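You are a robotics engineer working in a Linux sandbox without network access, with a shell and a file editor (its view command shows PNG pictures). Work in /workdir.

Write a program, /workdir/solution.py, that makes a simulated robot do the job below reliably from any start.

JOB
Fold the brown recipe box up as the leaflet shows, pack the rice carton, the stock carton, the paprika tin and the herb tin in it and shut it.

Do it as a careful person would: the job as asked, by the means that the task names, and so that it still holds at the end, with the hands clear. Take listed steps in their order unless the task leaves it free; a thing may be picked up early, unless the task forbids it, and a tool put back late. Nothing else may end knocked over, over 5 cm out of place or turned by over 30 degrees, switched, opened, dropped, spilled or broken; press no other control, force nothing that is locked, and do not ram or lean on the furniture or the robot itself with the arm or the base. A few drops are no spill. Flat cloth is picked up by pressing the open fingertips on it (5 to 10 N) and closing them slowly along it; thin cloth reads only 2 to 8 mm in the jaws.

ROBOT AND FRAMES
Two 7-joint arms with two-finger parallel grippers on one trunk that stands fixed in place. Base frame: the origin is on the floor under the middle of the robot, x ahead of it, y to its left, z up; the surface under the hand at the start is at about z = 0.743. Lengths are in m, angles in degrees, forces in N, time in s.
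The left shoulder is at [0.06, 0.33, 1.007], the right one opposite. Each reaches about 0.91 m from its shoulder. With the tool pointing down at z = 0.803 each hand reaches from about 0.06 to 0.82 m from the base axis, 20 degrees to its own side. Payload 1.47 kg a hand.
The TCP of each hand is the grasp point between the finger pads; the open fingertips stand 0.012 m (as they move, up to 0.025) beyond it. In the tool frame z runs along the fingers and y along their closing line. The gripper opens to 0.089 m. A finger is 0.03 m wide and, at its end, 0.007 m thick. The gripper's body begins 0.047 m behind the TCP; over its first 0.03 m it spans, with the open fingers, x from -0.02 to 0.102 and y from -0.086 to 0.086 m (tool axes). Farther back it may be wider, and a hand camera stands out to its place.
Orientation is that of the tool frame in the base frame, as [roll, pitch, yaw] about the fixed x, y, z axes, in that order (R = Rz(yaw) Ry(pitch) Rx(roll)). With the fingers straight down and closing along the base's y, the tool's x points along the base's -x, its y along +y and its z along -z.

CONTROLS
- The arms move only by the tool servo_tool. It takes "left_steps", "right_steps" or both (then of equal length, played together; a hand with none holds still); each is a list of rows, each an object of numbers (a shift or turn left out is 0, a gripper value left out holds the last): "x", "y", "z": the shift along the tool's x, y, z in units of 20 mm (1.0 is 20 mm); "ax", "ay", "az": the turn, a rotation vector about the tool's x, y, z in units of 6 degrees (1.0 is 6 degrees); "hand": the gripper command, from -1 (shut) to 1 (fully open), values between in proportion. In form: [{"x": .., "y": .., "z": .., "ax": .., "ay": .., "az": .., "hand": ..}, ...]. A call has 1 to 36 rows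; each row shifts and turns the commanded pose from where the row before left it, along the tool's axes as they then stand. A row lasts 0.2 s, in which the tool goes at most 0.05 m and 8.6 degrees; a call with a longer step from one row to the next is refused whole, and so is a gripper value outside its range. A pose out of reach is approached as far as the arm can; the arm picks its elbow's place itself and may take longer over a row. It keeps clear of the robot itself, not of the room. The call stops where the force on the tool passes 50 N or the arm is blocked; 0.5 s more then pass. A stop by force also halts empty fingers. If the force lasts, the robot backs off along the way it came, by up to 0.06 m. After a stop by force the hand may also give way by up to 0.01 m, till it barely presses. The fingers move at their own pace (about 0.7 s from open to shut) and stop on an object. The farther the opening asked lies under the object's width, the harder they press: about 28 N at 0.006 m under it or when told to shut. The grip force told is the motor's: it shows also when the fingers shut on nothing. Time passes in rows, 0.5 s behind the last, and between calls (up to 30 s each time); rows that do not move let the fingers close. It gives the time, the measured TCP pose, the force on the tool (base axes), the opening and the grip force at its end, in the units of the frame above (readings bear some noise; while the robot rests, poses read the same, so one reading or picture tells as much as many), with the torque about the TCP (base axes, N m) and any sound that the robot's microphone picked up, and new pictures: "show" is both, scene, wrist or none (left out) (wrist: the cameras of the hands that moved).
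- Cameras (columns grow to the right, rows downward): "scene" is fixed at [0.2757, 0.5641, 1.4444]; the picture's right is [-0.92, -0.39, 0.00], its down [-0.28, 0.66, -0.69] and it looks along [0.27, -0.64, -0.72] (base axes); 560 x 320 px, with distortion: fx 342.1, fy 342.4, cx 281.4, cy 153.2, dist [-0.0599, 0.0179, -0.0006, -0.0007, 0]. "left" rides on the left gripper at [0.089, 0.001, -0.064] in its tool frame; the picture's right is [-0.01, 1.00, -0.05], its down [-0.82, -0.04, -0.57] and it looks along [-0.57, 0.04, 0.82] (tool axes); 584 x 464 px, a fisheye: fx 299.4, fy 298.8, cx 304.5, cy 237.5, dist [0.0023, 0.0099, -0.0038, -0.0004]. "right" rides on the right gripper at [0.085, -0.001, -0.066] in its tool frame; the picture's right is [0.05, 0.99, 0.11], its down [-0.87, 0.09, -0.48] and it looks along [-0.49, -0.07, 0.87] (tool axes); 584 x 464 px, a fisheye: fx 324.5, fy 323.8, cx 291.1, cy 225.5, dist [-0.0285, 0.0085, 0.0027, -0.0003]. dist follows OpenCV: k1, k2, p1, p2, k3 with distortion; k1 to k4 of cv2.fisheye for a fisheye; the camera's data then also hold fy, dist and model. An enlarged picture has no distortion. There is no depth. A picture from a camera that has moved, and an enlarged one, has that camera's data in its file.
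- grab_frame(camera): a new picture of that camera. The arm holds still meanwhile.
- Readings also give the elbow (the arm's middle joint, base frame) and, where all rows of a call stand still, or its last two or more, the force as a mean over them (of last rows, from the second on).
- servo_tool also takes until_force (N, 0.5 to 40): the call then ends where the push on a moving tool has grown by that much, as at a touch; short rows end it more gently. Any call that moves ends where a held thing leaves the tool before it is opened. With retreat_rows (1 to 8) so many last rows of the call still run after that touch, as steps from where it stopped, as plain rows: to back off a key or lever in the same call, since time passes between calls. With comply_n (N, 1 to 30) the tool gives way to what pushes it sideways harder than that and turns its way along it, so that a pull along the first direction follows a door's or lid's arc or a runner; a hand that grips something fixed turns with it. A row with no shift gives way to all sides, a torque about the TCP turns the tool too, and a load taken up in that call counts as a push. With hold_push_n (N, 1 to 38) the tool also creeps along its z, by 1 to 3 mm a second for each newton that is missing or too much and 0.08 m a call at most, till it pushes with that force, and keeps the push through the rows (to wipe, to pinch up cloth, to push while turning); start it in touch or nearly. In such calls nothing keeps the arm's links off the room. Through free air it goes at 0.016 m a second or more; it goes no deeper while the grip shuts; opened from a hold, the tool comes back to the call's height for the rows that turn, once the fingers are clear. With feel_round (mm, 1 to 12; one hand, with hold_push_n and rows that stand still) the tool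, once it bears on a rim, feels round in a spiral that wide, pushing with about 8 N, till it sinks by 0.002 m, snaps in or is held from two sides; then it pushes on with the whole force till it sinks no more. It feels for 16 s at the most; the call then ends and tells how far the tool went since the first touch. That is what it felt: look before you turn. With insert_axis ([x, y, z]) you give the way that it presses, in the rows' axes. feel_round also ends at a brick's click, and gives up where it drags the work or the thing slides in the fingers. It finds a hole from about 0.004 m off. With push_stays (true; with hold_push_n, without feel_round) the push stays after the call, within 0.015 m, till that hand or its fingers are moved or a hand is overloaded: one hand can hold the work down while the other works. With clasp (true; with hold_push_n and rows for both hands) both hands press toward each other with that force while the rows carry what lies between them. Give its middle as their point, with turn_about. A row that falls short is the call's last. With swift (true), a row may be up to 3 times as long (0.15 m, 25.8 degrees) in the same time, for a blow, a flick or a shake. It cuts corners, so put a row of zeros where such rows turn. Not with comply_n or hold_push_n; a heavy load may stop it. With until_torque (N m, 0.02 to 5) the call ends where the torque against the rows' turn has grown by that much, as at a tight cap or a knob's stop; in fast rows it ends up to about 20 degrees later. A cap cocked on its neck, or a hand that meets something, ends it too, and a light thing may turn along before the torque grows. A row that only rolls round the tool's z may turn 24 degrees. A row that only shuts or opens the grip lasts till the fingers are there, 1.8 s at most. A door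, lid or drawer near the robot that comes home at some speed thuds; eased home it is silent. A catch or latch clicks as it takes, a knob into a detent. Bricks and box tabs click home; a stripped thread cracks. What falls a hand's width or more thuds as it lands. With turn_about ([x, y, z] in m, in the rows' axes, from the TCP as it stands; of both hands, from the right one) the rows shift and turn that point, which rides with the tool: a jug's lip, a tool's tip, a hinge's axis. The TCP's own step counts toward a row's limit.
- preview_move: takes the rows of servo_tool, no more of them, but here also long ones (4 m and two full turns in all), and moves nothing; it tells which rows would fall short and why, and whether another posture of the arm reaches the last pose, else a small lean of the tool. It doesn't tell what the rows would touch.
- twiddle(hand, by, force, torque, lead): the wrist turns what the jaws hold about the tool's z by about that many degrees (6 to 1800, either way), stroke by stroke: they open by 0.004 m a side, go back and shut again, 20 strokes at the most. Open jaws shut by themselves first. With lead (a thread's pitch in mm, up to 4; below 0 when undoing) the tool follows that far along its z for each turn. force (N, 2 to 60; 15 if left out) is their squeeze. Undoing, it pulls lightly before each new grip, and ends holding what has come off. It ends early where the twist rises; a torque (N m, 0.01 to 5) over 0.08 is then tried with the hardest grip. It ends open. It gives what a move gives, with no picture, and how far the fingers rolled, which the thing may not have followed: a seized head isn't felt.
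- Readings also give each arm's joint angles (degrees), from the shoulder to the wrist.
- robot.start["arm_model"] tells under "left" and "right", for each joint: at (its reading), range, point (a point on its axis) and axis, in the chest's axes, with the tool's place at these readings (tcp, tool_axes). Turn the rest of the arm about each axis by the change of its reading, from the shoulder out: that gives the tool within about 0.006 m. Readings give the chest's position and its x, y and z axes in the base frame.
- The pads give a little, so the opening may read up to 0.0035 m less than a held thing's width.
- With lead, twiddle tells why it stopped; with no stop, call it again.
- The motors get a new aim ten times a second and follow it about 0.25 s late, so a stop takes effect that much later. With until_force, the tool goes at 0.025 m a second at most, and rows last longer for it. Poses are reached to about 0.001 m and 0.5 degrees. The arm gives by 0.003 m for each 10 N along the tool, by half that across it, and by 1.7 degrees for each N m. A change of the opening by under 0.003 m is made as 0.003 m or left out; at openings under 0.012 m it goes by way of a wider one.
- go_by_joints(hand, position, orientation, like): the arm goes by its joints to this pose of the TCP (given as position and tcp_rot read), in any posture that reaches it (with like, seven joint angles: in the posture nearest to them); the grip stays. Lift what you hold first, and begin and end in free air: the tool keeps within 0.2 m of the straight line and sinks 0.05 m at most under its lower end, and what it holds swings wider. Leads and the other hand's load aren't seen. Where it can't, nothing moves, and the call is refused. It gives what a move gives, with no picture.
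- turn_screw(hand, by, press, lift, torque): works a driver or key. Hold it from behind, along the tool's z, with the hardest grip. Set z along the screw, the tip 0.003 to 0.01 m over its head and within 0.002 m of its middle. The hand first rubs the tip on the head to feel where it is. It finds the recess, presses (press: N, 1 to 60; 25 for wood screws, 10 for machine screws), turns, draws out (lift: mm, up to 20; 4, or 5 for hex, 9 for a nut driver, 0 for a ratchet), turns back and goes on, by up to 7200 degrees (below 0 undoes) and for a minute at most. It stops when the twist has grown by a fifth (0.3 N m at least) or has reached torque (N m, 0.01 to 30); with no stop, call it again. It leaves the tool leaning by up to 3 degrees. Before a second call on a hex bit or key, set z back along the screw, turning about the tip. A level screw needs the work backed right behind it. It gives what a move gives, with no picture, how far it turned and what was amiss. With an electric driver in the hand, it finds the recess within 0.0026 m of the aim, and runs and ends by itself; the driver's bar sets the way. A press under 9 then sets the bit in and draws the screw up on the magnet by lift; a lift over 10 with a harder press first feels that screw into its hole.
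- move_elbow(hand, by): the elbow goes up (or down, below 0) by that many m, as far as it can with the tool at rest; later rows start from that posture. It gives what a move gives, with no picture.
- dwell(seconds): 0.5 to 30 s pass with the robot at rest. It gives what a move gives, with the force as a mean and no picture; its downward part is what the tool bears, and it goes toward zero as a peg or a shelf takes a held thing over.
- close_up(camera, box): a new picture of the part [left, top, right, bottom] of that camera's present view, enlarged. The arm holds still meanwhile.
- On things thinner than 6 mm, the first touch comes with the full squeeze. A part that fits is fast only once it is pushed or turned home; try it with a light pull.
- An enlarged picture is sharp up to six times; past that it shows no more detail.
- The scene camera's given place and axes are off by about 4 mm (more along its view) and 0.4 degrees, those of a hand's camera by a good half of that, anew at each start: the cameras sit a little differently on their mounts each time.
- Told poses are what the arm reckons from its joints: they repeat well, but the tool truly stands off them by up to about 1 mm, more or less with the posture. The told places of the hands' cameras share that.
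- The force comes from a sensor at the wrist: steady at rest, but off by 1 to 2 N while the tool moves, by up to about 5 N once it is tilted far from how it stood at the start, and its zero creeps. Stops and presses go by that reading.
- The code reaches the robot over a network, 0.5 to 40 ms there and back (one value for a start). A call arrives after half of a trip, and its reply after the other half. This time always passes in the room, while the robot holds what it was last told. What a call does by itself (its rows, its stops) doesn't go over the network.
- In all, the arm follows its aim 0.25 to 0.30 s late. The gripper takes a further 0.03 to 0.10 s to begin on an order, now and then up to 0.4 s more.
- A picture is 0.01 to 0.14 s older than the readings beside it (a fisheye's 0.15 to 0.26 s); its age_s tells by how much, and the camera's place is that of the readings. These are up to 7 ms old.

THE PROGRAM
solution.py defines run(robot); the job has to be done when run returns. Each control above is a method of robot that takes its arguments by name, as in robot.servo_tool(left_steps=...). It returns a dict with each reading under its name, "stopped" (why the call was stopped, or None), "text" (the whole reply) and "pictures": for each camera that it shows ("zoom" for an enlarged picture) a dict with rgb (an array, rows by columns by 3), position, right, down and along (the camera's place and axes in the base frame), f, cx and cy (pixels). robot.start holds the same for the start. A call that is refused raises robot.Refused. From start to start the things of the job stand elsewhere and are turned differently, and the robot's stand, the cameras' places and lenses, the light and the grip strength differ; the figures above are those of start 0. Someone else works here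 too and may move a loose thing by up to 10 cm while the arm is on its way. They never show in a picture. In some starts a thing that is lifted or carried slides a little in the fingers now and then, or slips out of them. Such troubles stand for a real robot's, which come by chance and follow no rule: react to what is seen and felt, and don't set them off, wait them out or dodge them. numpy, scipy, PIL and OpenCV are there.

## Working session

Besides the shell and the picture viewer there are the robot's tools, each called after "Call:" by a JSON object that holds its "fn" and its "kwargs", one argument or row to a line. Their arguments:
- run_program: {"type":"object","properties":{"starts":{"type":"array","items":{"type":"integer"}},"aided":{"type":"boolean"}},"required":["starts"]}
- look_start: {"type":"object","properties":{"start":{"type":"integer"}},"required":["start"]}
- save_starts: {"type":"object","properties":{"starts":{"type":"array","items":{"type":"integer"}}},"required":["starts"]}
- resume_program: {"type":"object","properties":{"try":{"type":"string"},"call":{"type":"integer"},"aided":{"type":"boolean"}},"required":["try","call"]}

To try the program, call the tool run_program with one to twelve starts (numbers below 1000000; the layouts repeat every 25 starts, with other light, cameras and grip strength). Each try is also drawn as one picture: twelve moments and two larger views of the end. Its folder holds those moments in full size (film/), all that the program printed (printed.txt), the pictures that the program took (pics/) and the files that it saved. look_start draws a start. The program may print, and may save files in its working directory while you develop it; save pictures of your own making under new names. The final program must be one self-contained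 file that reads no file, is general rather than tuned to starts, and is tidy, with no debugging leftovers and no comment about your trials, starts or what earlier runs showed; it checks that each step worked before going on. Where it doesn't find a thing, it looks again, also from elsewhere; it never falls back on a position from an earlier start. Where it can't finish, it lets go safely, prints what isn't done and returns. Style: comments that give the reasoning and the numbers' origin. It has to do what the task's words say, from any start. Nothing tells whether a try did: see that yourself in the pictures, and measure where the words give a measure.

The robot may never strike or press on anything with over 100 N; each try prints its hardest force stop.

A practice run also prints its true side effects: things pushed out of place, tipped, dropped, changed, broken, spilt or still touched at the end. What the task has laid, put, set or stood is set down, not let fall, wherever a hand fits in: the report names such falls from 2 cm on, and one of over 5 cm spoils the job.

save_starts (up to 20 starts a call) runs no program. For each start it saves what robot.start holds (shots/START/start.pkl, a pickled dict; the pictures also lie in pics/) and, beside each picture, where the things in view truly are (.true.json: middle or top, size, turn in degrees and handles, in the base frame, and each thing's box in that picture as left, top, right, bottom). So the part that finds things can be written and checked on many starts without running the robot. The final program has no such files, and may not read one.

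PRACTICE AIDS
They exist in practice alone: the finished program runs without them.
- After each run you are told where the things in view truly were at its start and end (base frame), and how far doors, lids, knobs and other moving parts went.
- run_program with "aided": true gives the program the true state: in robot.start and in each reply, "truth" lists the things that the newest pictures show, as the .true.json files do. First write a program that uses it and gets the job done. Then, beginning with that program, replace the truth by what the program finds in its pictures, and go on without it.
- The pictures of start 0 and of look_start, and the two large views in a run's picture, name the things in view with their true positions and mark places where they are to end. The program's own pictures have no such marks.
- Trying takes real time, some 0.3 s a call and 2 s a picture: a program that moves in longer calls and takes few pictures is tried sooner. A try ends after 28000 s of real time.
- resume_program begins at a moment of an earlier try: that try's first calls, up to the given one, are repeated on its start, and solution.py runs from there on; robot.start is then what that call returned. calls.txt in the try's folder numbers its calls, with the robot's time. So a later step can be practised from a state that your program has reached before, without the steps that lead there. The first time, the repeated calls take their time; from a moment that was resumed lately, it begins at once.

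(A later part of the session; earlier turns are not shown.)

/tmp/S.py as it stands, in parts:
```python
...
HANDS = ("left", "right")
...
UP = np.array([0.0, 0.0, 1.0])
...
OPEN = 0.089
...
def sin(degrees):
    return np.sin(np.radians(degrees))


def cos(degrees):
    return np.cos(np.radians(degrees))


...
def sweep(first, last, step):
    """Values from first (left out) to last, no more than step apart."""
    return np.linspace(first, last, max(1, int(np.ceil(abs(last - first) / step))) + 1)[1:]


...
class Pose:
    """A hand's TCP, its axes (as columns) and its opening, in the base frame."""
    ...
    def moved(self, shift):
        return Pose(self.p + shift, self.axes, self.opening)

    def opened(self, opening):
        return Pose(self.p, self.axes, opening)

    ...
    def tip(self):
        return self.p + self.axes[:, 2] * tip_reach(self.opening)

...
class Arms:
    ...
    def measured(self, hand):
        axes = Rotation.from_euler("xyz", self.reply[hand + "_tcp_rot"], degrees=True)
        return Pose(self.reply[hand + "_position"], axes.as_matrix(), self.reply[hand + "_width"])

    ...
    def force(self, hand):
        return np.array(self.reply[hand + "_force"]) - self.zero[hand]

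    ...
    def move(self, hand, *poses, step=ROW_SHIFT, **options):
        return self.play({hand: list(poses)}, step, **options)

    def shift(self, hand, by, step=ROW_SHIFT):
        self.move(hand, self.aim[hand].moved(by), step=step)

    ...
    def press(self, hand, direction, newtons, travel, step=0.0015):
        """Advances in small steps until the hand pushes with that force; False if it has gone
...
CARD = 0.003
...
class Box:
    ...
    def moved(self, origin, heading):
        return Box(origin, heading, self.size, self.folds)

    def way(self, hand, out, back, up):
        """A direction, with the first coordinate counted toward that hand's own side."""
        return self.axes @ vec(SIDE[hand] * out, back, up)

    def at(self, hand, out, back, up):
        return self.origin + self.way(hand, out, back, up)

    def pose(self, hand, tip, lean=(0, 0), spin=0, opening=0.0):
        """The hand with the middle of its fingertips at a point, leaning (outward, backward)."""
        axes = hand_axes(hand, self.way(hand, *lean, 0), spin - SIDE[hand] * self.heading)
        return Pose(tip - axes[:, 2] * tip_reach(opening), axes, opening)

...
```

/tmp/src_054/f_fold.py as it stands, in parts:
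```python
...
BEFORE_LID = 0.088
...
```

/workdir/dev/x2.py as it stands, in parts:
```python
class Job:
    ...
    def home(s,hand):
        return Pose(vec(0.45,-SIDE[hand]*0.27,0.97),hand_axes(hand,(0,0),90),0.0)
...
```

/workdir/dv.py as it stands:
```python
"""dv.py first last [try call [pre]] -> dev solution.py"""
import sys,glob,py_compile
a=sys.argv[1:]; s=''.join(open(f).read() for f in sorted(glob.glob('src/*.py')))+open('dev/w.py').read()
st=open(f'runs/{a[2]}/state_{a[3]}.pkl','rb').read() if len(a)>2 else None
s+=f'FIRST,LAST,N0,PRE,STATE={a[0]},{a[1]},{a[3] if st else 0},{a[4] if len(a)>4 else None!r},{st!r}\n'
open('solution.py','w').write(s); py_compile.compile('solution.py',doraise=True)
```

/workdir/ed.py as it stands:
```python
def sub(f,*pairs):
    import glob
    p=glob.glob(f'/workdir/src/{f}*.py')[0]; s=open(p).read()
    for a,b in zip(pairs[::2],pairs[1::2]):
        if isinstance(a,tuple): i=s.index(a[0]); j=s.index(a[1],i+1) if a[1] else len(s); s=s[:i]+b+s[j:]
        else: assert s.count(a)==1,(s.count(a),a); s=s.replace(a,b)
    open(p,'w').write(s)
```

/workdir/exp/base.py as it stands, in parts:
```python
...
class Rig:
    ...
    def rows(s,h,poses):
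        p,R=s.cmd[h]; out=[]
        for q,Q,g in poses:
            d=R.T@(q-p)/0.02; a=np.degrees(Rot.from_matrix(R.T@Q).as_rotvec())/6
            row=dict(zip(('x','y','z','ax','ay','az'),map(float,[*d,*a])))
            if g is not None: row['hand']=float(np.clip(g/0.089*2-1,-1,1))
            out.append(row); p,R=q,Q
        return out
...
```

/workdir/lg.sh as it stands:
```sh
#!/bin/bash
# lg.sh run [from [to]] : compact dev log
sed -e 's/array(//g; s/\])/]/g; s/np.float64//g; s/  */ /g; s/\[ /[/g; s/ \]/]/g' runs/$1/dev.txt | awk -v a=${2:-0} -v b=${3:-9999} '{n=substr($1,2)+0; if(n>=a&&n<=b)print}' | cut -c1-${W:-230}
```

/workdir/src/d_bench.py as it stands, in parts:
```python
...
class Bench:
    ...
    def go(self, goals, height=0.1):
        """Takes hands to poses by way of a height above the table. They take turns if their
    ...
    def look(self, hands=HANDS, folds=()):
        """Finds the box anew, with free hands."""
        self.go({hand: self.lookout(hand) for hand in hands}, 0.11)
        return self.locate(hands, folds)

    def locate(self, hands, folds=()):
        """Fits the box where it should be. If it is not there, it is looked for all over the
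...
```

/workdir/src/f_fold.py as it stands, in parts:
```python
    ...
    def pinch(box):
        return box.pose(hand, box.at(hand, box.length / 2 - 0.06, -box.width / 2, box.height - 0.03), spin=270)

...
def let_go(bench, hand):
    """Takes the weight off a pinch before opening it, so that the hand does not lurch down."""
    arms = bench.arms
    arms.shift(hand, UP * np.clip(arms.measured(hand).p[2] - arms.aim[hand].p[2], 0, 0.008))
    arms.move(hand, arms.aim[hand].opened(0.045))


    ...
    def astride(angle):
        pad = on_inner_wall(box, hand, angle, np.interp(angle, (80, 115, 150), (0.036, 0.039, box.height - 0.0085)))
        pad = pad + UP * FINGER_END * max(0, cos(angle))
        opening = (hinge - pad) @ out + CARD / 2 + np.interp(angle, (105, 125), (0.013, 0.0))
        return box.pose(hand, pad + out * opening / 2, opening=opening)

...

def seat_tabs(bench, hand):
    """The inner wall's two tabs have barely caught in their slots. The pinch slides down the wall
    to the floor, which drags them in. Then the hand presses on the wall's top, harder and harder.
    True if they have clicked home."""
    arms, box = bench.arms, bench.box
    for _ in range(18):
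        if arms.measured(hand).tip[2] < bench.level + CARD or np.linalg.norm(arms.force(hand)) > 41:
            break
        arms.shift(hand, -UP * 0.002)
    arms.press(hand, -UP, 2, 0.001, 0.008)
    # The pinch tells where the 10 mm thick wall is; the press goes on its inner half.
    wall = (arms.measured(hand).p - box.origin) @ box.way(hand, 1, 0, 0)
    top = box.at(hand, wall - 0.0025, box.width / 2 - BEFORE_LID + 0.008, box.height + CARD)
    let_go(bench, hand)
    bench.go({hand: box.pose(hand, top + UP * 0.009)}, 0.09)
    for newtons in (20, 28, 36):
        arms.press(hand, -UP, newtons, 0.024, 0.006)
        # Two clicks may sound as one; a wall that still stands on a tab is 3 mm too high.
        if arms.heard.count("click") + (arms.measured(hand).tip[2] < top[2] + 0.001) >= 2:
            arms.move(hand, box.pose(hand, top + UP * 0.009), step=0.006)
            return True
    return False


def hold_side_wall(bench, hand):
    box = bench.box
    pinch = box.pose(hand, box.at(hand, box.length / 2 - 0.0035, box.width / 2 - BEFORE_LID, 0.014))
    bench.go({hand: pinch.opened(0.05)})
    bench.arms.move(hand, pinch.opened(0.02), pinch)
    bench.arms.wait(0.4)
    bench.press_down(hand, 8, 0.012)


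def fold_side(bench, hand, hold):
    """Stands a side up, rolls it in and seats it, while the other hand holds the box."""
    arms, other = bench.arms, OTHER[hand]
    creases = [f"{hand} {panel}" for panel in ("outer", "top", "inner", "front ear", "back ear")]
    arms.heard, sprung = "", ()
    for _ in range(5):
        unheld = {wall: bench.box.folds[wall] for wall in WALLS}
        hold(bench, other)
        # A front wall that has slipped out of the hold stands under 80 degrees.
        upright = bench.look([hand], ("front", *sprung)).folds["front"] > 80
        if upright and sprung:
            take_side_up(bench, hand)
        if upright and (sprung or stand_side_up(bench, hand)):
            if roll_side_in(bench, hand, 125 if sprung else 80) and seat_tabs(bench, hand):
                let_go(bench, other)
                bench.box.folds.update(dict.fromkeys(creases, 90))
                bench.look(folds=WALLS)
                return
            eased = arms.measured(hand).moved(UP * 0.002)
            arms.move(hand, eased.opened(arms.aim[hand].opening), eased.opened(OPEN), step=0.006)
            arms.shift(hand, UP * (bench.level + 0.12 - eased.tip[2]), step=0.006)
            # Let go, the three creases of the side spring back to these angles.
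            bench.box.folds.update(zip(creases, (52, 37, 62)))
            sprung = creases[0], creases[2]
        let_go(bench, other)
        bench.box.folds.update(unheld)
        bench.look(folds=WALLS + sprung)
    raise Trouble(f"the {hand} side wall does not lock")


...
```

```bash
cd /workdir && python - <<'E'
from ed import sub
sub('f_',('def seat_tabs','def hold_side_wall'),'''def seat_tabs(bench, hand):
    """The inner wall's two tabs have barely caught in their slots. The pinch slides down the wall,
    which drags them in. Then the hand presses on the wall's top, harder and harder. True if they
    have clicked home."""
    arms, box = bench.arms, bench.box
    for _ in range(18):
        # The robot's own stop is at 50 N, and a step adds 5.
        at_end = arms.measured(hand).tip[2] < bench.level + CARD or np.linalg.norm(arms.force(hand)) > 41
        if at_end or arms.heard.count("click") >= 2:
            break
        arms.shift(hand, -UP * 0.002)
    arms.press(hand, -UP, 2, 0.001, 0.008)
    # The pinch tells where the 10 mm thick wall is; the press goes on its inner half.
    wall = (arms.measured(hand).p - box.origin) @ box.way(hand, 1, 0, 0)
    top = box.at(hand, wall - 0.0025, box.width / 2 - BEFORE_LID + 0.008, box.height + CARD)
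    let_go(bench, hand)
    bench.go({hand: box.pose(hand, top + UP * 0.009)}, 0.09)
    for newtons in (20, 28, 36):
        arms.press(hand, -UP, newtons, 0.024, 0.006)
        # A wall that still stands on a tab is 3 mm too high.
        signs = min(2, arms.heard.count("click")) + (arms.measured(hand).tip[2] < top[2] + 0.001)
        if signs == 3:
            break
    arms.move(hand, box.pose(hand, top + UP * 0.009), step=0.006)
    # Two clicks may sound as one.
    return signs >= 2


''',
'''            eased = arms.measured(hand).moved(UP * 0.002)
            arms.move(hand, eased.opened(arms.aim[hand].opening), eased.opened(OPEN), step=0.006)
            arms.shift(hand, UP * (bench.level + 0.12 - eased.tip[2]), step=0.006)
''','''            eased = arms.measured(hand).opened(OPEN)
            arms.move(hand, eased, eased.moved(UP * (bench.level + 0.12 - eased.tip[2])), step=0.006)
''')
E
python dv.py 4 4 072_start233 181 "
_r=roll_side_in; seen=set()
def roll_side_in(bench,hand,first):
    if hand in seen: return _r(bench,hand,first)
    seen.add(hand); f=bench.arms.force; k=[0]
    def force(h):
        k[0]+=1
        return f(h)+20*(k[0]==(2 if hand=='right' else 3))
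    bench.arms.force=force
    try: return _r(bench,hand,first)
    finally: del bench.arms.force
"
```

```text
(no output)
```

Call:
{"fn": "resume_program", "kwargs": {
  "try": "072_start233",
  "call": 181,
  "aided": true
}}

```text
start 233: the program ran to its end; ended at 759 s after 227 calls; force stops 0; side effects: none; picture: runs/073_start233/film.png
truly, at the start (base frame, m): brown recipe box middle [0.587, -0.031, 0.745], turned -58.0 degrees; rice carton middle [0.538, -0.268, 0.757], turned 98.0 degrees; brown recipe box inside top [0.591, -0.029, 0.746], turned -58.0 degrees; stock carton middle [0.568, 0.329, 0.756], turned 96.0 degrees; paprika tin middle [0.77, -0.277, 0.759], turned -96.0 degrees; herb tin middle [0.721, 0.26, 0.759], turned -110.0 degrees; brown recipe box left inner wall middle [0.481, 0.138, 0.745], turned to 0.0 degrees (shut 90.0, open 0.0); brown recipe box left wall top middle [0.498, 0.111, 0.745], turned to 0.0 degrees (shut 90.0, open 0.0); brown recipe box left outer wall middle [0.515, 0.084, 0.745], turned to 0.0 degrees (shut 90.0, open 0.0); brown recipe box left front ear middle [0.436, 0.032, 0.745], turned to -0.0 degrees (shut 90.0, open 0.0); brown recipe box left back ear middle [0.596, 0.132, 0.745], turned to 0.0 degrees (shut 90.0, open 0.0); brown recipe box front wall middle [0.507, -0.082, 0.745], turned to 0.0 degrees (shut 90.0, open 0.0); brown recipe box right front ear middle [0.579, -0.195, 0.745], turned to -0.0 degrees (shut 90.0, open 0.0); brown recipe box left lid wing middle [0.686, 0.169, 0.745], turned to 0.0 degrees (shut 90.0, open 0.0); brown recipe box back wall middle [0.668, 0.02, 0.745], turned to -0.0 degrees (shut 90.0, open 0.0); brown recipe box right outer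 wall middle [0.66, -0.147, 0.745], turned to 0.0 degrees (shut 90.0, open 0.0)
truly, at the end (base frame, m): brown recipe box middle [0.514, 0.022, 0.745], turned -92.0 degrees; rice carton middle [0.568, -0.312, 0.757], turned 87.0 degrees; brown recipe box inside top [0.518, 0.022, 0.746], turned -92.0 degrees; stock carton middle [0.636, 0.301, 0.756], turned 42.0 degrees; paprika tin middle [0.77, -0.277, 0.759], turned -96.0 degrees; herb tin middle [0.721, 0.26, 0.759], turned -110.0 degrees; brown recipe box right inner wall middle [0.509, -0.094, 0.805], turned to 71.8 degrees (shut 90.0, open 0.0); brown recipe box left lid wing middle [0.615, 0.136, 0.865], turned to 0.0 degrees (shut 90.0, open 0.0); brown recipe box right lid wing middle [0.606, -0.099, 0.865], turned to -1.6 degrees (shut 90.0, open 0.0); brown recipe box left front ear middle [0.473, 0.129, 0.78], turned to 88.1 degrees (shut 90.0, open 0.0); brown recipe box right wall top middle [0.508, -0.121, 0.794], turned to 39.2 degrees (shut 90.0, open 0.0); brown recipe box right front ear middle [0.464, -0.08, 0.78], turned to 89.3 degrees (shut 90.0, open 0.0); brown recipe box tuck flap middle [0.631, 0.018, 0.951], turned to -0.1 degrees (shut 90.0, open 0.0); brown recipe box right outer wall middle [0.509, -0.103, 0.768], turned to 51.6 degrees (shut 90.0, open 0.0); brown recipe box lid middle [0.61, 0.018, 0.864], turned to 0.0 degrees (shut 90.0, open 0.0); brown recipe box front wall middle [0.439, 0.026, 0.772], turned to 73.4 degrees (shut 90.0, open 0.0)
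truly, parts that move: brown recipe box left inner wall turns from 90 (shut) to 0 (open) degrees: 0 at the start, 0 to 0 on the way, 0 at the end; brown recipe box left wall top turns from 90 (shut) to 0 (open) degrees: 0 at the start, 0 to 0.1 on the way, 0 at the end; brown recipe box left outer wall turns from 90 (shut) to 0 (open) degrees: 0 at the start, 0 to 1.8 on the way, 0 at the end; brown recipe box left front ear turns from 90 (shut) to 0 (open) degrees: -0 at the start, -0 to 90.5 on the way, 88.1 at the end; brown recipe box left back ear turns from 90 (shut) to 0 (open) degrees: 0 at the start, 0 to 90.4 on the way, 86.3 at the end; brown recipe box front wall turns from 90 (shut) to 0 (open) degrees: 0 at the start, 0 to 86.7 on the way, 73.4 at the end; brown recipe box right front ear turns from 90 (shut) to 0 (open) degrees: -0 at the start, -0 to 105 on the way, 89.3 at the end; brown recipe box left lid wing turns from 90 (shut) to 0 (open) degrees: 0 at the start, 0 to 0 on the way, 0 at the end
Stopped: the right side wall does not lock. Not done: rolling the side walls in.
```

```bash
cd /workdir && W=190 ./lg.sh 073_start233 | uniq -w 16
```

```text
[181 0s] > fold_sides
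[181 0s] > clamp_ears left
[188 385s] fit 1 0.71 at [506.5 22.7] -1.7 err ([-1.5, -0.3], 0.3, 0) back=91(-4) front=78(+2) lbe=90(-3) lfe=90(-3) rfe=89(-2)
[188 385s] > stand_side_up right
[195 405s] > roll_side_in right 80
[209 435s] fit 2 0.90 at [508.4 25.8] -2.1 err ([0.4, 0.8], -0.1, 0) front=73(+1) lbe=86(+1) lfe=88(-1) rbe=85(+2) rfe=88(-1) ri=44(+49) rlw=-2 ro=50(-0) rt=33(+4)
[209 435s] > clamp_ears left
[215 450s] fit 1 0.65 at [510.6 24.8] -2.5 err ([0.6, -0.2], -0.5, 0) back=90(-3) front=82(+1) lbe=90(-3) lfe=90(-3) ri=44(+49)
[215 450s] > take_side_up right
[218 465s] > roll_side_in right 125
[230 492s] fit 2 0.89 at [511.1 22.8] -2.1 err ([0.1, 0.8], -0.1, 0) front=73(+1) lbe=86(+1) lfe=88(-1) rbe=85(+2) rfe=89(-2) ri=58(+34) rlw=-2 ro=50(-1) rt=24(+13)
[230 492s] > clamp_ears left
[238 509s] fit 1 0.61 at [512.8 21.2] -2.2 err ([-0.2, -0.8], -0.2, 0) back=91(-4) front=86(-2) lbe=90(-3) lfe=90(-3) ri=58(+34)
[238 509s] > take_side_up right
[242 524s] > roll_side_in right 125
[246 530s] # ['stopped in row 2 (right hand): the held thing left the tool; the commanded pose is now the measured one']
[249 533s] > seat_tabs right
[285 578s] fit 2 0.88 at [511.6 21.9] -2.3 err ([0.6, -0.1], -0.3, 0) front=73(+1) lbe=86(+1) lfe=88(-1) rbe=85(+2) rfe=89(-2) ri=72(+7) rlw=-2 ro=52(-0) rt=33(+4)
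[285 578s] > clamp_ears left
[292 593s] fit 1 0.67 at [513.8 19.3] -2.0 err ([-0.2, -1.7], 0.0, 0) back=90(-3) front=85(-1) lbe=90(-3) lfe=90(-3) ri=72(-2)
[292 593s] > take_side_up right
[296 608s] > roll_side_in right 125
[302 616s] > seat_tabs right
[346 666s] fit 2 0.93 at [513. 22.7] -2.3 err ([1. , 0.7], -0.3, 0) front=73(+1) lbe=86(+1) lfe=88(-1) rbe=85(+2) rfe=88(-1) ri=72(-1) rlw=-2 ro=52(+0) rt=38(-1)
[346 666s] > clamp_ears left
[352 681s] fit 1 0.70 at [515.4 21.3] -2.3 err ([0.4, 0.3], -0.3, 0) back=90(-3) front=87(-3) lbe=90(-3) lfe=90(-4) ri=72(+1)
[352 681s] > take_side_up right
[355 695s] > roll_side_in right 125
[361 703s] > seat_tabs right
[401 752s] fit 2 0.91 at [514.5 22.7] -2.5 err ([0.5, 0.7], -0.5, 0) front=73(+1) lbe=86(+1) lfe=88(-1) rbe=85(+2) rfe=89(-2) ri=72(-0) rlw=-2 ro=52(-0) rt=39(-2)
[408 759s] end {'right inner': 72, 'left lid wing': 0, 'right lid wing': -2, 'left front ear': 88, 'right top': 39, 'right front ear': 89, 'tuck': 0, 'right outer': 52, 'lid': 0, 'front': 73
```

```bash
cd /workdir && python lp.py 073_start233 216 222 r | cut -c1-100;  python lp.py 073_start233 293 336 r | cut -c1-80
```

```text
[216.1 133.7  57.5] [510.6  24.8 744.5] -2.5
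216 458s 36r |R 117.5 -23.0 131.0 w88.3 g0 F -0.3 0.8 0.5  
217 461s 9r |R 117.4 -21.0 44.8 w88.3 g0 F -0.6 0.4 0.6  
218 465s 19r |R 93.6 -20.1 49.4 w60.7 g20 F 8.4 0.8 0.5  
219 467s 4r |R 86.6 -19.9 39.8 w57.5 g22 F -2.8 1.4 1.0  
220 468s 2r |R 86.9 -20.0 37.0 w57.5 g22 F -2.0 -1.3 14.0  
221 469s 2r |R 85.7 -19.5 33.2 w56.8 g20 F -5.0 -1.5 19.6  
222 472s 16r |R 86.5 -18.7 120.6 w88.8 g0 F -0.3 0.8 0.6  
[216.1 133.7  57.5] [513.8  19.3 744.5] -2.0
293 601s 36r |R 115.0 -23.5 130.4 w88.8 g0 F -0.8 0.5 0.7  
294 604s 8r |R 115.3 -21.8 44.2 w88.8 g0 F -0.7 0.7 0.7  
295 604s 1r |R 115.5 -20.9 46.9 w88.8 g0 F -0.6 0.3 0.5  
296 608s 18r |R 88.2 -20.8 49.6 w49.9 g0 F 0.9 0.4 0.2  
297 610s 4r |R 88.6 -20.1 38.5 w43.7 g1 F 0.8 1.4 0.6  
298 611s 2r |R 89.9 -20.7 28.9 w40.0 g1 F 0.2 0.5 2.1  
299 612s 2r |R 92.8 -20.4 20.7 w34.5 g1 F 0.3 1.2 2.5  
300 613s 2r |R 96.3 -20.9 15.3 w26.5 g1 F -1.5 1.1 1.5  
301 614s 5r |R 103.3 -20.3 16.9 w11.5 g4 F -4.8 1.0 -1.0  
302 616s 1r |R 105.0 -20.6 16.3 w9.2 g24 F -4.0 1.1 -2.2  
303 616s 1r |R 105.1 -20.3 15.0 w9.2 g24 F -3.7 0.7 -1.0  
304 617s 1r |R 105.1 -20.2 13.3 w9.2 g23 F -2.0 0.3 0.4  
305 618s 1r |R 105.2 -20.2 13.3 w9.2 g23 F -0.1 -0.7 5.6  
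306 619s 1r |R 105.1 -20.1 13.2 w9.2 g24 F 1.0 -1.9 8.9  
307 619s 1r |R 105.1 -20.1 13.2 w9.2 g24 F 3.2 -4.5 15.0  
308 620s 1r |R 105.1 -20.0 13.1 w9.2 g24 F 4.1 -5.5 18.7  
309 621s 1r |R 105.1 -19.8 13.1 w9.2 g24 F 5.9 -7.4 23.8  
310 622s 1r |R 105.0 -19.7 13.0 w9.2 g24 F 7.0 -8.7 27.8  
311 622s 1r |R 105.2 -19.8 13.1 w9.2 g24 F 8.0 -9.3 30.7  
312 623s 1r |R 105.2 -19.7 13.1 w9.2 g24 F 8.4 -9.7 34.6  
313 624s 1r |R 105.0 -19.3 12.0 w9.2 g24 F 9.4 -10.2 37.5  
314 624s 1r |R 105.0 -18.7 9.9 w9.2 g24 F 9.3 -9.7 37.0  
315 625s 1r |R 105.0 -18.2 8.0 w9.2 g24 F 9.9 -9.1 37.3  
316 626s 1r |R 104.8 -17.5 6.1 w9.2 g23 F 9.7 -8.0 37.3  
317 627s 1r |R 104.9 -17.1 4.7 w9.2 g24 F 9.9 -8.0 37.2  
318 628s 1r |R 104.8 -16.8 3.4 w9.2 g24 F 9.3 -7.3 38.9  
319 628s 1r |R 104.9 -16.7 2.6 w9.2 g23 F 10.5 -8.5 42.6  
320 629s 1r |R 104.9 -16.8 2.5 w9.2 g24 F 4.6 -1.9 22.9  
321 630s 1r |R 104.8 -17.3 2.5 w9.2 g24 F -0.5 3.2 6.4  
322 630s 1r |R 105.0 -18.5 2.5 w9.2 g24 F -1.3 3.1 1.2  
323 631s 1r |R 104.9 -18.9 2.5 w9.2 g24 F -1.5 2.1 3.7  
324 632s 1r |R 104.9 -18.9 2.5 w9.2 g24 F -0.9 2.3 5.7  
325 633s 1r |R 104.7 -19.2 2.6 w9.2 g24 F -2.7 3.5 0.3  
326 634s 1r |R 104.7 -19.9 3.3 w9.2 g24 F -3.0 3.0 -0.1  
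327 635s 1r |R 104.8 -20.3 6.0 w45.5 g0 F -1.2 0.3 1.1  
328 636s 5r |R 102.5 -12.5 70.9 w0.0 g17 F -0.4 0.5 1.3  
329 637s 0r |R 102.8 -12.5 71.1 w0.0 g17 F -0.6 0.8 0.7  
330 638s 1r |R 101.9 -13.0 69.1 w0.0 g17 F -0.3 0.7 1.1  
331 639s 1r |R 101.7 -13.5 63.7 w0.0 g17 F -0.6 0.7 1.3  
332 639s 1r |R 101.4 -12.7 60.4 w0.0 g17 F -0.8 -0.9 6.2  
333 640s 1r |R 98.7 -12.3 59.4 w0.0 g18 F -1.4 -2.5 14.9  
334 641s 1r |R 97.2 -12.4 58.9 w0.0 g18 F -2.3 -5.0 21.5  
335 642s 1r |R 95.6 -12.4 58.8 w0.0 g18 F -2.4 -5.7 27.0  
336 642s 1r |R 95.2 -12.3 58.5 w0.0 g18 F -0.7 -8.8 35.7  
```

```bash
cd /workdir && python - <<'E'
from ed import sub
sub('f_','''    arms.press(hand, -UP, 2, 0.001, 0.008)
''','',
'arms.aim[hand].p[2], 0, 0.008))','arms.aim[hand].p[2], 0, 0.02))',
'cos(25) * opening','cos(35) * opening','sin(25) * opening','sin(35) * opening','tip, (25, 0), 0, opening','tip, (35, 0), 0, opening',
'''"outer"], box.height - 0.02''','''"outer"], box.height - 0.009''',
'''    # The tabs scrape along the floor over the last 20 degrees; a lift of 6 mm eases them.
    arms.move(hand, *[astride(angle).moved(UP * 0.0003 * (angle - 160)) for angle in sweep(160, 180, 4)])
''','''    # With fresh creases the tabs scrape along the floor over the last 20 degrees; a lift eases them.
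    lift = UP * (0.0 if sprung else 0.006)
    arms.move(hand, *[astride(angle).moved(lift * (angle - 160) / 20) for angle in sweep(160, 180, 4)])
''',
'''def roll_side_in(bench, hand, first):
    """The fingers open astride the wall: the inner pad swings the inner wall down from a first
    angle, and the outer one closes in once it is below the wall's top. False if it jams."""
''','''def roll_side_in(bench, hand, sprung):
    """The fingers open astride the wall: the inner pad swings the inner wall down, and the outer
    one closes in once it is below the wall's top. False if it jams."""
''',
'''    arms.move(hand, astride(first), step=0.004)
''','''    first = 125 if sprung else 80
    arms.move(hand, astride(first), step=0.004)
''','125 if sprung else 80) and','sprung) and')
E
cat > pre_jam.txt <<'E'
_r=roll_side_in; seen=set()
def roll_side_in(bench,hand,first):
    if hand in seen: return _r(bench,hand,first)
    seen.add(hand); f=bench.arms.force; k=[0]
    def force(h):
        k[0]+=1
        return f(h)+20*(k[0]==(2 if hand=='right' else 3))
    bench.arms.force=force
    try: return _r(bench,hand,first)
    finally: del bench.arms.force
E
python dv.py 4 4 072_start233 181 "$(cat pre_jam.txt)"
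```

```text
Traceback (most recent call last):
  File "<stdin>", line 2, in <module>
  File "/workdir/ed.py", line 6, in sub
    else: assert s.count(a)==1,(s.count(a),a); s=s.replace(a,b)
                 ^^^^^^^^^^^^^
AssertionError: (0, '"outer"], box.height - 0.02')
```

Call:
{"fn": "resume_program", "kwargs": {
  "try": "072_start233",
  "call": 181,
  "aided": true
}}

```text
start 233: the program ran to its end; ended at 741 s after 220 calls; force stops 0; side effects: none; picture: runs/074_start233/film.png
truly, at the start (base frame, m): brown recipe box middle [0.587, -0.031, 0.745], turned -58.0 degrees; rice carton middle [0.538, -0.268, 0.757], turned 98.0 degrees; brown recipe box inside top [0.591, -0.029, 0.746], turned -58.0 degrees; stock carton middle [0.568, 0.329, 0.756], turned 96.0 degrees; paprika tin middle [0.77, -0.277, 0.759], turned -96.0 degrees; herb tin middle [0.721, 0.26, 0.759], turned -110.0 degrees; brown recipe box left inner wall middle [0.481, 0.138, 0.745], turned to 0.0 degrees (shut 90.0, open 0.0); brown recipe box left wall top middle [0.498, 0.111, 0.745], turned to 0.0 degrees (shut 90.0, open 0.0); brown recipe box left outer wall middle [0.515, 0.084, 0.745], turned to 0.0 degrees (shut 90.0, open 0.0); brown recipe box left front ear middle [0.436, 0.032, 0.745], turned to -0.0 degrees (shut 90.0, open 0.0); brown recipe box left back ear middle [0.596, 0.132, 0.745], turned to 0.0 degrees (shut 90.0, open 0.0); brown recipe box front wall middle [0.507, -0.082, 0.745], turned to 0.0 degrees (shut 90.0, open 0.0); brown recipe box right front ear middle [0.579, -0.195, 0.745], turned to -0.0 degrees (shut 90.0, open 0.0); brown recipe box left lid wing middle [0.686, 0.169, 0.745], turned to 0.0 degrees (shut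 90.0, open 0.0); brown recipe box back wall middle [0.668, 0.02, 0.745], turned to -0.0 degrees (shut 90.0, open 0.0); brown recipe box right outer wall middle [0.66, -0.147, 0.745], turned to 0.0 degrees (shut 90.0, open 0.0)
truly, at the end (base frame, m): brown recipe box middle [0.514, 0.038, 0.745], turned -93.0 degrees; rice carton middle [0.568, -0.312, 0.757], turned 87.0 degrees; brown recipe box inside top [0.518, 0.038, 0.746], turned -93.0 degrees; stock carton middle [0.636, 0.301, 0.756], turned 42.0 degrees; paprika tin middle [0.77, -0.277, 0.759], turned -96.0 degrees; herb tin middle [0.721, 0.26, 0.759], turned -110.0 degrees; brown recipe box right inner wall middle [0.508, -0.08, 0.808], turned to 70.9 degrees (shut 90.0, open 0.0); brown recipe box left lid wing middle [0.617, 0.15, 0.865], turned to 0.0 degrees (shut 90.0, open 0.0); brown recipe box right lid wing middle [0.604, -0.084, 0.865], turned to -1.6 degrees (shut 90.0, open 0.0); brown recipe box left front ear middle [0.474, 0.146, 0.78], turned to 88.2 degrees (shut 90.0, open 0.0); brown recipe box right wall top middle [0.506, -0.105, 0.793], turned to 33.0 degrees (shut 90.0, open 0.0); brown recipe box right front ear middle [0.462, -0.064, 0.78], turned to 88.2 degrees (shut 90.0, open 0.0); brown recipe box tuck flap middle [0.631, 0.032, 0.951], turned to -0.1 degrees (shut 90.0, open 0.0); brown recipe box right outer wall middle [0.507, -0.087, 0.767], turned to 51.1 degrees (shut 90.0, open 0.0); brown recipe box lid middle [0.61, 0.033, 0.864], turned to 0.1 degrees (shut 90.0, open 0.0); brown recipe box left back ear middle [0.564, 0.142, 0.779], turned to 86.3 degrees (shut 90.0, open 0.0)
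truly, parts that move: brown recipe box left inner wall turns from 90 (shut) to 0 (open) degrees: 0 at the start, 0 to 0 on the way, 0 at the end; brown recipe box left wall top turns from 90 (shut) to 0 (open) degrees: 0 at the start, 0 to 0.1 on the way, 0.1 at the end; brown recipe box left outer wall turns from 90 (shut) to 0 (open) degrees: 0 at the start, 0 to 1.2 on the way, -0 at the end; brown recipe box left front ear turns from 90 (shut) to 0 (open) degrees: -0 at the start, -0 to 90.5 on the way, 88.2 at the end; brown recipe box left back ear turns from 90 (shut) to 0 (open) degrees: 0 at the start, 0 to 90.4 on the way, 86.3 at the end; brown recipe box front wall turns from 90 (shut) to 0 (open) degrees: 0 at the start, 0 to 86.5 on the way, 73.3 at the end; brown recipe box right front ear turns from 90 (shut) to 0 (open) degrees: -0 at the start, -0 to 102.5 on the way, 88.2 at the end; brown recipe box left lid wing turns from 90 (shut) to 0 (open) degrees: 0 at the start, 0 to 0 on the way, 0 at the end
Stopped: the right side wall does not lock. Not done: rolling the side walls in.
```

```bash
cd /workdir && W=190 ./lg.sh 074_start233 | uniq -w 16
```

```text
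[181 0s] > fold_sides
[181 0s] > clamp_ears left
[187 384s] fit 1 0.68 at [504.4 22.3] -1.5 err ([-1.6, 0.3], 0.5, 0) back=91(-4) front=86(-3) lbe=90(-3) lfe=90(-3) rlw=-2
[187 384s] > stand_side_up right
[195 405s] > roll_side_in right 80
[209 436s] fit 2 0.86 at [506. 23.] -2.9 err ([-0., 1.], 0.1, 0) front=73(+1) lbe=86(+1) lfe=88(-1) rbe=85(+2) rfe=89(-2) ri=13(+79) rlw=-2 ro=50(-0) rt=52(-15)
[209 436s] > clamp_ears left
[215 451s] fit 1 0.55 at [510. 22.2] -2.5 err ([-0. , 0.2], -0.5, 0) back=90(-3) front=84(+2) lbe=90(-3) lfe=90(-3) ri=13(+78)
[215 451s] > take_side_up right
[218 466s] > roll_side_in right 125
[265 528s] fit 2 0.89 at [508.6 25.6] -2.8 err ([0.6, 0.6], 0.2, 0) front=73(+1) lbe=86(+1) lfe=88(-1) rbe=85(+2) rfe=88(-1) ri=70(+18) rlw=-2 ro=50(-0) rt=26(+11)
[265 528s] > clamp_ears left
[271 543s] fit 1 0.72 at [511.6 24.9] -2.8 err ([0.6, -0.1], 0.2, 0) back=90(-3) front=83(+1) lbe=90(-3) lfe=90(-3) ri=70(-12)
[271 543s] > take_side_up right
[274 559s] > roll_side_in right 125
[280 567s] > seat_tabs right
[322 618s] fit 2 0.89 at [510.1 32.2] -3.3 err ([0.1, 0.2], -0.3, 0) front=73(+1) lbe=86(+1) lfe=88(-1) rbe=85(+2) rfe=87(-0) ri=71(+9) rlw=-2 ro=51(-0) rt=33(+4)
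[322 618s] > clamp_ears left
[328 633s] fit 1 0.74 at [513.7 31.5] -3.0 err ([-0.3, 0.5], 0.0, 0) back=90(-2) front=83(+4) lbe=90(-2) lfe=90(-2) ri=71(-5)
[328 633s] > take_side_up right
[331 648s] > roll_side_in right 125
[337 656s] > seat_tabs right
[381 706s] fit 2 0.89 at [512.5 37.7] -3.5 err ([0.5, -0.3], -0.5, 0) front=73(+1) lbe=86(+1) lfe=88(-1) rbe=85(+2) rfe=88(-1) ri=71(+9) rlw=-2 ro=52(-0) rt=33(+4)
[381 706s] > clamp_ears left
[388 722s] fit 1 0.69 at [515.4 36.9] -3.4 err ([0.4, -0.1], -0.4, 0) back=91(-4) front=79(+1) lbe=90(-3) lfe=90(-3) ri=71(-4)
[394 733s] fit 2 0.88 at [514.7 38.6] -3.4 err ([0.7, 0.6], -0.4, 0) front=73(+1) lbe=86(+1) lfe=88(-1) rbe=85(+2) rfe=88(-1) ri=71(+9) rlw=-2 ro=51(+0) rt=33(+4)
[401 741s] end {'right inner': 71, 'left lid wing': 0, 'right lid wing': -2, 'left front ear': 88, 'right top': 33, 'right front ear': 88, 'tuck': 0, 'right outer': 51, 'lid': 0, 'left back 
```

```bash
cd /workdir && cat > cl.py <<'E'
import sys,glob,re,lp,pv,numpy as np
S=lp.S
for d in sorted(sum((glob.glob(f'runs/{p}*') for p in sys.argv[1:]),[])):
    r=d[5:]; L=lp.log(r)
    for m in re.finditer(r'\[(\d+) .*> clamp',open(d+'/dev.txt').read()):
        c=int(m[1]); B=lp.box(r,c); rows=[]
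        pre=[t for n,k,kw,x in L if c-2<n<=c for t in x.get('truth') or [] if t['name']=='brown recipe box']
        o=np.array(pre[-1]['centre']) if pre else B.origin.copy(); o[2]=B.origin[2]
        for n,k,kw,x in L:
            if n<=c: continue
            if k=='grab_frame':
                T={t['name'][17:]:round(t['now']) for t in x.get('truth') or [] if 'now' in t}; break
            p=S.Pose(x['left_position'],S.Rotation.from_euler('xyz',x['left_tcp_rot'],degrees=True).as_matrix(),x['left_width'])
            if 0.001<p.opening<0.01: rows.append(' '.join('%.1f'%v for v in (p.tip-o)@B.axes*1000)+' g%.0f F'%x['left_grasp_force']+' '.join('%.1f'%v for v in np.array(x['left_force'])@B.axes))
        print(r[:3],r[9:],c,'W%.0f f%.0f b%.0f'%(B.width*1000,B.folds['front'],B.folds['back']),'|',rows[0],'|',rows[-1],'->',T.get('front wall'),T.get('back wall'))
E
python cl.py 067 072 073 074 063
```

```text
063 228 173 W133 f77 b76 | -105.2 0.7 18.2 g25 F0.7 -0.3 -0.7 | -104.4 1.7 4.7 g25 F-2.5 -3.6 14.4 -> 89 88
063 229 149 W137 f76 b77 | -108.9 0.5 18.5 g25 F0.0 -0.4 0.4 | -106.8 0.9 4.3 g25 F-2.4 -5.6 19.0 -> 87 89
063 231 148 W146 f76 b77 | -98.6 -0.8 19.7 g25 F-0.3 -0.4 0.7 | -97.3 -0.3 3.9 g26 F-3.7 -5.5 16.7 -> 88 90
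063 236 143 W146 f76 b75 | -106.4 -0.2 20.2 g25 F0.3 0.3 -0.4 | -105.3 0.9 4.5 g26 F-2.2 -4.7 17.0 -> 89 88
063 237 192 W147 f75 b78 | -106.5 1.5 19.0 g25 F-0.4 -0.4 -0.1 | -105.5 2.4 5.6 g25 F-4.4 -6.7 22.7 -> 85 88
063 238 147 W140 f75 b74 | -108.5 -0.6 20.3 g25 F0.5 0.7 0.6 | -106.6 0.4 4.5 g25 F-1.8 -5.8 18.7 -> 88 89
063 239 155 W137 f76 b75 | -108.9 1.0 19.5 g22 F0.0 0.0 -0.8 | -107.2 2.9 3.8 g21 F-0.5 -3.5 12.6 -> 89 89
063 247 172 W134 f75 b76 | -104.1 -0.4 18.7 g25 F-0.0 -0.1 -0.1 | -102.1 0.8 4.4 g25 F-1.2 -5.4 15.2 -> 87 90
063 248 164 W133 f77 b75 | -99.8 -0.5 18.7 g22 F-0.3 0.7 0.2 | -98.5 0.1 4.7 g23 F-3.5 -5.6 18.3 -> 88 89
063 252 158 W136 f75 b76 | -110.4 -1.7 18.8 g18 F0.2 -0.3 -0.1 | -108.8 0.0 4.2 g18 F-1.8 -5.6 14.3 -> 87 89
063 255 188 W133 f76 b76 | -101.9 0.8 19.0 g26 F-0.1 0.2 0.1 | -100.9 1.4 4.6 g25 F-4.5 -5.7 21.0 -> 90 89
067 229 159 W137 f75 b76 | -108.9 -1.4 19.0 g25 F0.2 -0.3 0.5 | -106.8 -0.6 4.5 g25 F-3.6 -6.5 20.6 -> 87 90
067 232 146 W140 f75 b76 | -103.0 0.6 19.4 g25 F0.1 0.2 1.4 | -100.5 0.7 4.4 g24 F-1.0 -5.9 17.6 -> 88 90
067 233 180 W134 f74 b77 | -104.7 0.7 18.4 g22 F0.1 -0.2 0.0 | -103.3 2.3 4.0 g21 F-2.2 -6.0 16.7 -> 82 90
067 240 171 W127 f76 b76 | -109.9 0.2 16.8 g22 F-0.2 0.3 0.1 | -107.9 0.9 4.3 g22 F-2.5 -4.6 16.2 -> 87 88
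067 242 158 W133 f76 b74 | -108.2 1.5 19.9 g25 F0.5 -0.5 -0.3 | -106.6 3.0 4.4 g25 F-0.7 -3.5 14.7 -> 90 89
067 243 176 W136 f74 b75 | -109.4 0.6 20.2 g25 F0.0 0.3 1.8 | -107.5 0.2 4.2 g25 F-3.2 -5.5 17.8 -> 88 91
067 244 175 W134 f78 b75 | -95.4 0.1 17.3 g25 F0.2 0.4 0.5 | -93.7 0.8 4.3 g25 F-2.5 -6.0 17.8 -> 89 88
067 245 188 W129 f76 b76 | -103.2 0.2 17.0 g25 F-0.0 0.1 0.0 | -101.5 1.3 4.3 g25 F-1.9 -6.4 18.3 -> 86 88
067 246 205 W144 f76 b76 | -102.4 -0.2 19.8 g23 F-0.3 -0.2 0.1 | -101.0 -0.5 4.0 g23 F-2.4 -5.6 16.0 -> 88 89
067 247 164 W134 f77 b75 | -104.7 -0.0 18.5 g25 F-0.2 -0.1 0.0 | -103.3 1.2 4.2 g25 F-2.0 -4.8 19.1 -> 89 90
067 249 164 W137 f76 b75 | -100.5 0.0 19.0 g20 F0.2 -0.0 -0.3 | -99.6 1.2 3.5 g20 F-2.6 -5.0 15.2 -> 90 88
067 252 153 W136 f77 b75 | -110.2 -0.4 18.4 g18 F0.3 -0.2 0.2 | -108.7 0.2 4.2 g18 F-1.7 -6.4 16.5 -> 88 89
072 233 181 W134 f74 b75 | -104.9 0.7 20.4 g21 F0.4 -0.3 -0.1 | -103.8 2.8 3.9 g21 F0.1 -3.3 11.6 -> 86 91
073 233 181 W134 f74 b75 | -105.5 -0.1 19.5 g22 F0.5 -0.1 0.0 | -104.1 1.2 3.9 g21 F-0.9 -5.9 15.2 -> 78 91
073 233 209 W134 f74 b76 | -105.4 0.2 18.9 g21 F0.6 -0.2 0.4 | -104.2 1.1 4.0 g20 F-0.5 -5.6 15.0 -> 82 90
073 233 230 W134 f74 b76 | -105.8 0.3 19.7 g21 F0.2 -0.5 0.1 | -104.1 1.5 3.9 g21 F-0.3 -4.4 12.7 -> 86 91
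073 233 285 W134 f74 b76 | -103.9 0.8 18.9 g21 F0.1 -0.1 0.4 | -102.5 2.3 3.9 g21 F-0.7 -4.8 14.2 -> 85 90
073 233 346 W134 f74 b76 | -105.2 1.1 18.6 g21 F-0.0 0.1 0.5 | -103.2 2.3 3.9 g21 F-0.7 -5.4 15.1 -> 87 90
074 233 181 W134 f74 b75 | -104.5 0.5 20.4 g21 F0.4 -0.1 0.2 | -103.7 2.2 3.8 g21 F-0.6 -5.1 13.0 -> 86 91
074 233 209 W134 f74 b76 | -106.0 -0.4 18.8 g22 F0.5 -0.5 0.1 | -104.7 1.5 3.9 g21 F-0.3 -6.4 16.4 -> 84 90
074 233 265 W134 f75 b76 | -105.5 0.8 18.5 g22 F0.1 -0.4 0.2 | -104.5 2.4 3.9 g21 F-0.6 -6.1 16.1 -> 83 90
074 233 322 W134 f74 b76 | -105.2 -0.1 18.1 g21 F-0.1 -0.0 0.4 | -104.0 2.1 3.7 g21 F-0.8 -5.0 16.2 -> 83 90
074 233 381 W134 f74 b76 | -103.9 2.1 19.5 g21 F0.0 -0.3 1.0 | -103.2 2.8 3.9 g21 F-1.5 -5.7 15.7 -> 79 91
```

```bash
cd /workdir && python - <<'E' && python dv.py 4 4 072_start233 181 "$(cat pre_jam.txt)" && echo ok
from ed import sub
sub('f_','''    arms.press(hand, -UP, 2, 0.001, 0.008)
''','',
'arms.aim[hand].p[2], 0, 0.008))','arms.aim[hand].p[2], 0, 0.02))',
'cos(25) * opening','cos(35) * opening','sin(25) * opening','sin(35) * opening','tip, (25, 0), 0, opening','tip, (35, 0), 0, opening',
'''outer"], box.height - 0.02''','''outer"], box.height - 0.009''',
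'''    # The tabs scrape along the floor over the last 20 degrees; a lift of 6 mm eases them.
    arms.move(hand, *[astride(angle).moved(UP * 0.0003 * (angle - 160)) for angle in sweep(160, 180, 4)])
''','''    # With fresh creases the tabs scrape along the floor over the last 20 degrees; a lift eases them.
    lift = UP * (0.0 if sprung else 0.006)
    arms.move(hand, *[astride(angle).moved(lift * (angle - 160) / 20) for angle in sweep(160, 180, 4)])
''',
'''def roll_side_in(bench, hand, first):
    """The fingers open astride the wall: the inner pad swings the inner wall down from a first
    angle, and the outer one closes in once it is below the wall's top. False if it jams."""
''','''def roll_side_in(bench, hand, sprung):
    """The fingers open astride the wall: the inner pad swings the inner wall down, and the outer
    one closes in once it is below the wall's top. False if it jams."""
''',
'''    arms.move(hand, astride(first), step=0.004)
''','''    first = 125 if sprung else 80
    arms.move(hand, astride(first), step=0.004)
''','125 if sprung else 80) and','sprung) and',
'''    for _ in range(5):
        unheld''','''    for attempt in range(6):
        unheld''',
'''        # A front wall that has slipped out of the hold stands under 80 degrees.
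        upright = bench.look([hand], ("front", *sprung)).folds["front"] > 80
''','''        # An ear may slip in the pinch. From behind the front wall, the camera sees how that leans.
        upright = bench.look([hand], ("front", *sprung), back=-0.035).folds["front"] > 83 - attempt
''',
'''    # The front wall is seen edge-on from 85 degrees up, so the next fit has to start below that.
    box.folds.update(front=83, back=87)''','''    box.folds.update(front=85, back=89)''',
'box.length / 2 - 0.0035, 0, CARD + height)','box.length / 2 - 0.0035, -0.001, CARD + height)')
sub('d_',('    def lookout','    def locate'),'''    def look(self, hands=HANDS, folds=(), back=-0.09):
        """Finds the box anew, with free hands. Their cameras look in from beside its front
        corners, where the walls stand out against the table and the lid is in view as well."""
        self.go({hand: self.box.pose(hand, self.box.at(hand, 0.122, back, 0.17), spin=270) for hand in hands}, 0.11)
        return self.locate(hands, folds)

''')
E
```

```text
ok
```

Call:
{"fn": "resume_program", "kwargs": {
  "try": "072_start233",
  "call": 181,
  "aided": true
}}

```text
start 233: the program ran to its end; ended at 669 s after 156 calls; force stops 0; side effects: none; picture: runs/075_start233/film.png
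truly, at the start (base frame, m): brown recipe box middle [0.587, -0.031, 0.745], turned -58.0 degrees; rice carton middle [0.538, -0.268, 0.757], turned 98.0 degrees; brown recipe box inside top [0.591, -0.029, 0.746], turned -58.0 degrees; stock carton middle [0.568, 0.329, 0.756], turned 96.0 degrees; paprika tin middle [0.77, -0.277, 0.759], turned -96.0 degrees; herb tin middle [0.721, 0.26, 0.759], turned -110.0 degrees; brown recipe box left inner wall middle [0.481, 0.138, 0.745], turned to 0.0 degrees (shut 90.0, open 0.0); brown recipe box left wall top middle [0.498, 0.111, 0.745], turned to 0.0 degrees (shut 90.0, open 0.0); brown recipe box left outer wall middle [0.515, 0.084, 0.745], turned to 0.0 degrees (shut 90.0, open 0.0); brown recipe box left front ear middle [0.436, 0.032, 0.745], turned to -0.0 degrees (shut 90.0, open 0.0); brown recipe box left back ear middle [0.596, 0.132, 0.745], turned to 0.0 degrees (shut 90.0, open 0.0); brown recipe box front wall middle [0.507, -0.082, 0.745], turned to 0.0 degrees (shut 90.0, open 0.0); brown recipe box right front ear middle [0.579, -0.195, 0.745], turned to -0.0 degrees (shut 90.0, open 0.0); brown recipe box left lid wing middle [0.686, 0.169, 0.745], turned to 0.0 degrees (shut 90.0, open 0.0); brown recipe box back wall middle [0.668, 0.02, 0.745], turned to -0.0 degrees (shut 90.0, open 0.0); brown recipe box right outer wall middle [0.66, -0.147, 0.745], turned to 0.0 degrees (shut 90.0, open 0.0)
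truly, at the end (base frame, m): brown recipe box middle [0.51, 0.024, 0.745], turned -93.0 degrees; rice carton middle [0.568, -0.312, 0.757], turned 87.0 degrees; brown recipe box inside top [0.514, 0.024, 0.746], turned -93.0 degrees; stock carton middle [0.636, 0.301, 0.756], turned 42.0 degrees; paprika tin middle [0.77, -0.277, 0.759], turned -96.0 degrees; herb tin middle [0.721, 0.26, 0.759], turned -110.0 degrees; brown recipe box right wall top middle [0.504, -0.08, 0.803], turned to 78.8 degrees (shut 90.0, open 0.0); brown recipe box left wall top middle [0.515, 0.128, 0.802], turned to 93.6 degrees (shut 90.0, open 0.0); brown recipe box right lid wing middle [0.57, -0.097, 0.869], turned to -1.7 degrees (shut 90.0, open 0.0); brown recipe box left lid wing middle [0.581, 0.138, 0.869], turned to 0.0 degrees (shut 90.0, open 0.0); brown recipe box right inner wall middle [0.504, -0.076, 0.775], turned to 100.4 degrees (shut 90.0, open 0.0); brown recipe box right outer wall middle [0.504, -0.083, 0.774], turned to 89.6 degrees (shut 90.0, open 0.0); brown recipe box left outer wall middle [0.515, 0.132, 0.774], turned to 89.5 degrees (shut 90.0, open 0.0); brown recipe box left inner wall middle [0.515, 0.125, 0.774], turned to 85.7 degrees (shut 90.0, open 0.0); brown recipe box tuck flap middle [0.575, 0.021, 0.958], turned to -0.1 degrees (shut 90.0, open 0.0); brown recipe box front wall middle [0.443, 0.028, 0.773], turned to 89.2 degrees (shut 90.0, open 0.0)
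truly, parts that move: brown recipe box left inner wall turns from 90 (shut) to 0 (open) degrees: 0 at the start, 0 to 108.9 on the way, 85.7 at the end; brown recipe box left wall top turns from 90 (shut) to 0 (open) degrees: 0 at the start, 0 to 99.1 on the way, 93.6 at the end; brown recipe box left outer wall turns from 90 (shut) to 0 (open) degrees: 0 at the start, 0 to 90.4 on the way, 89.5 at the end; brown recipe box left front ear turns from 90 (shut) to 0 (open) degrees: -0 at the start, -0 to 90.7 on the way, 89.6 at the end; brown recipe box left back ear turns from 90 (shut) to 0 (open) degrees: 0 at the start, 0 to 90.4 on the way, 89.6 at the end; brown recipe box front wall turns from 90 (shut) to 0 (open) degrees: 0 at the start, 0 to 89.2 on the way, 89.2 at the end; brown recipe box right front ear turns from 90 (shut) to 0 (open) degrees: -0 at the start, -0 to 91.7 on the way, 89.6 at the end; brown recipe box left lid wing turns from 90 (shut) to 0 (open) degrees: 0 at the start, 0 to 0 on the way, 0 at the end
The box is folded, packed and shut.
```

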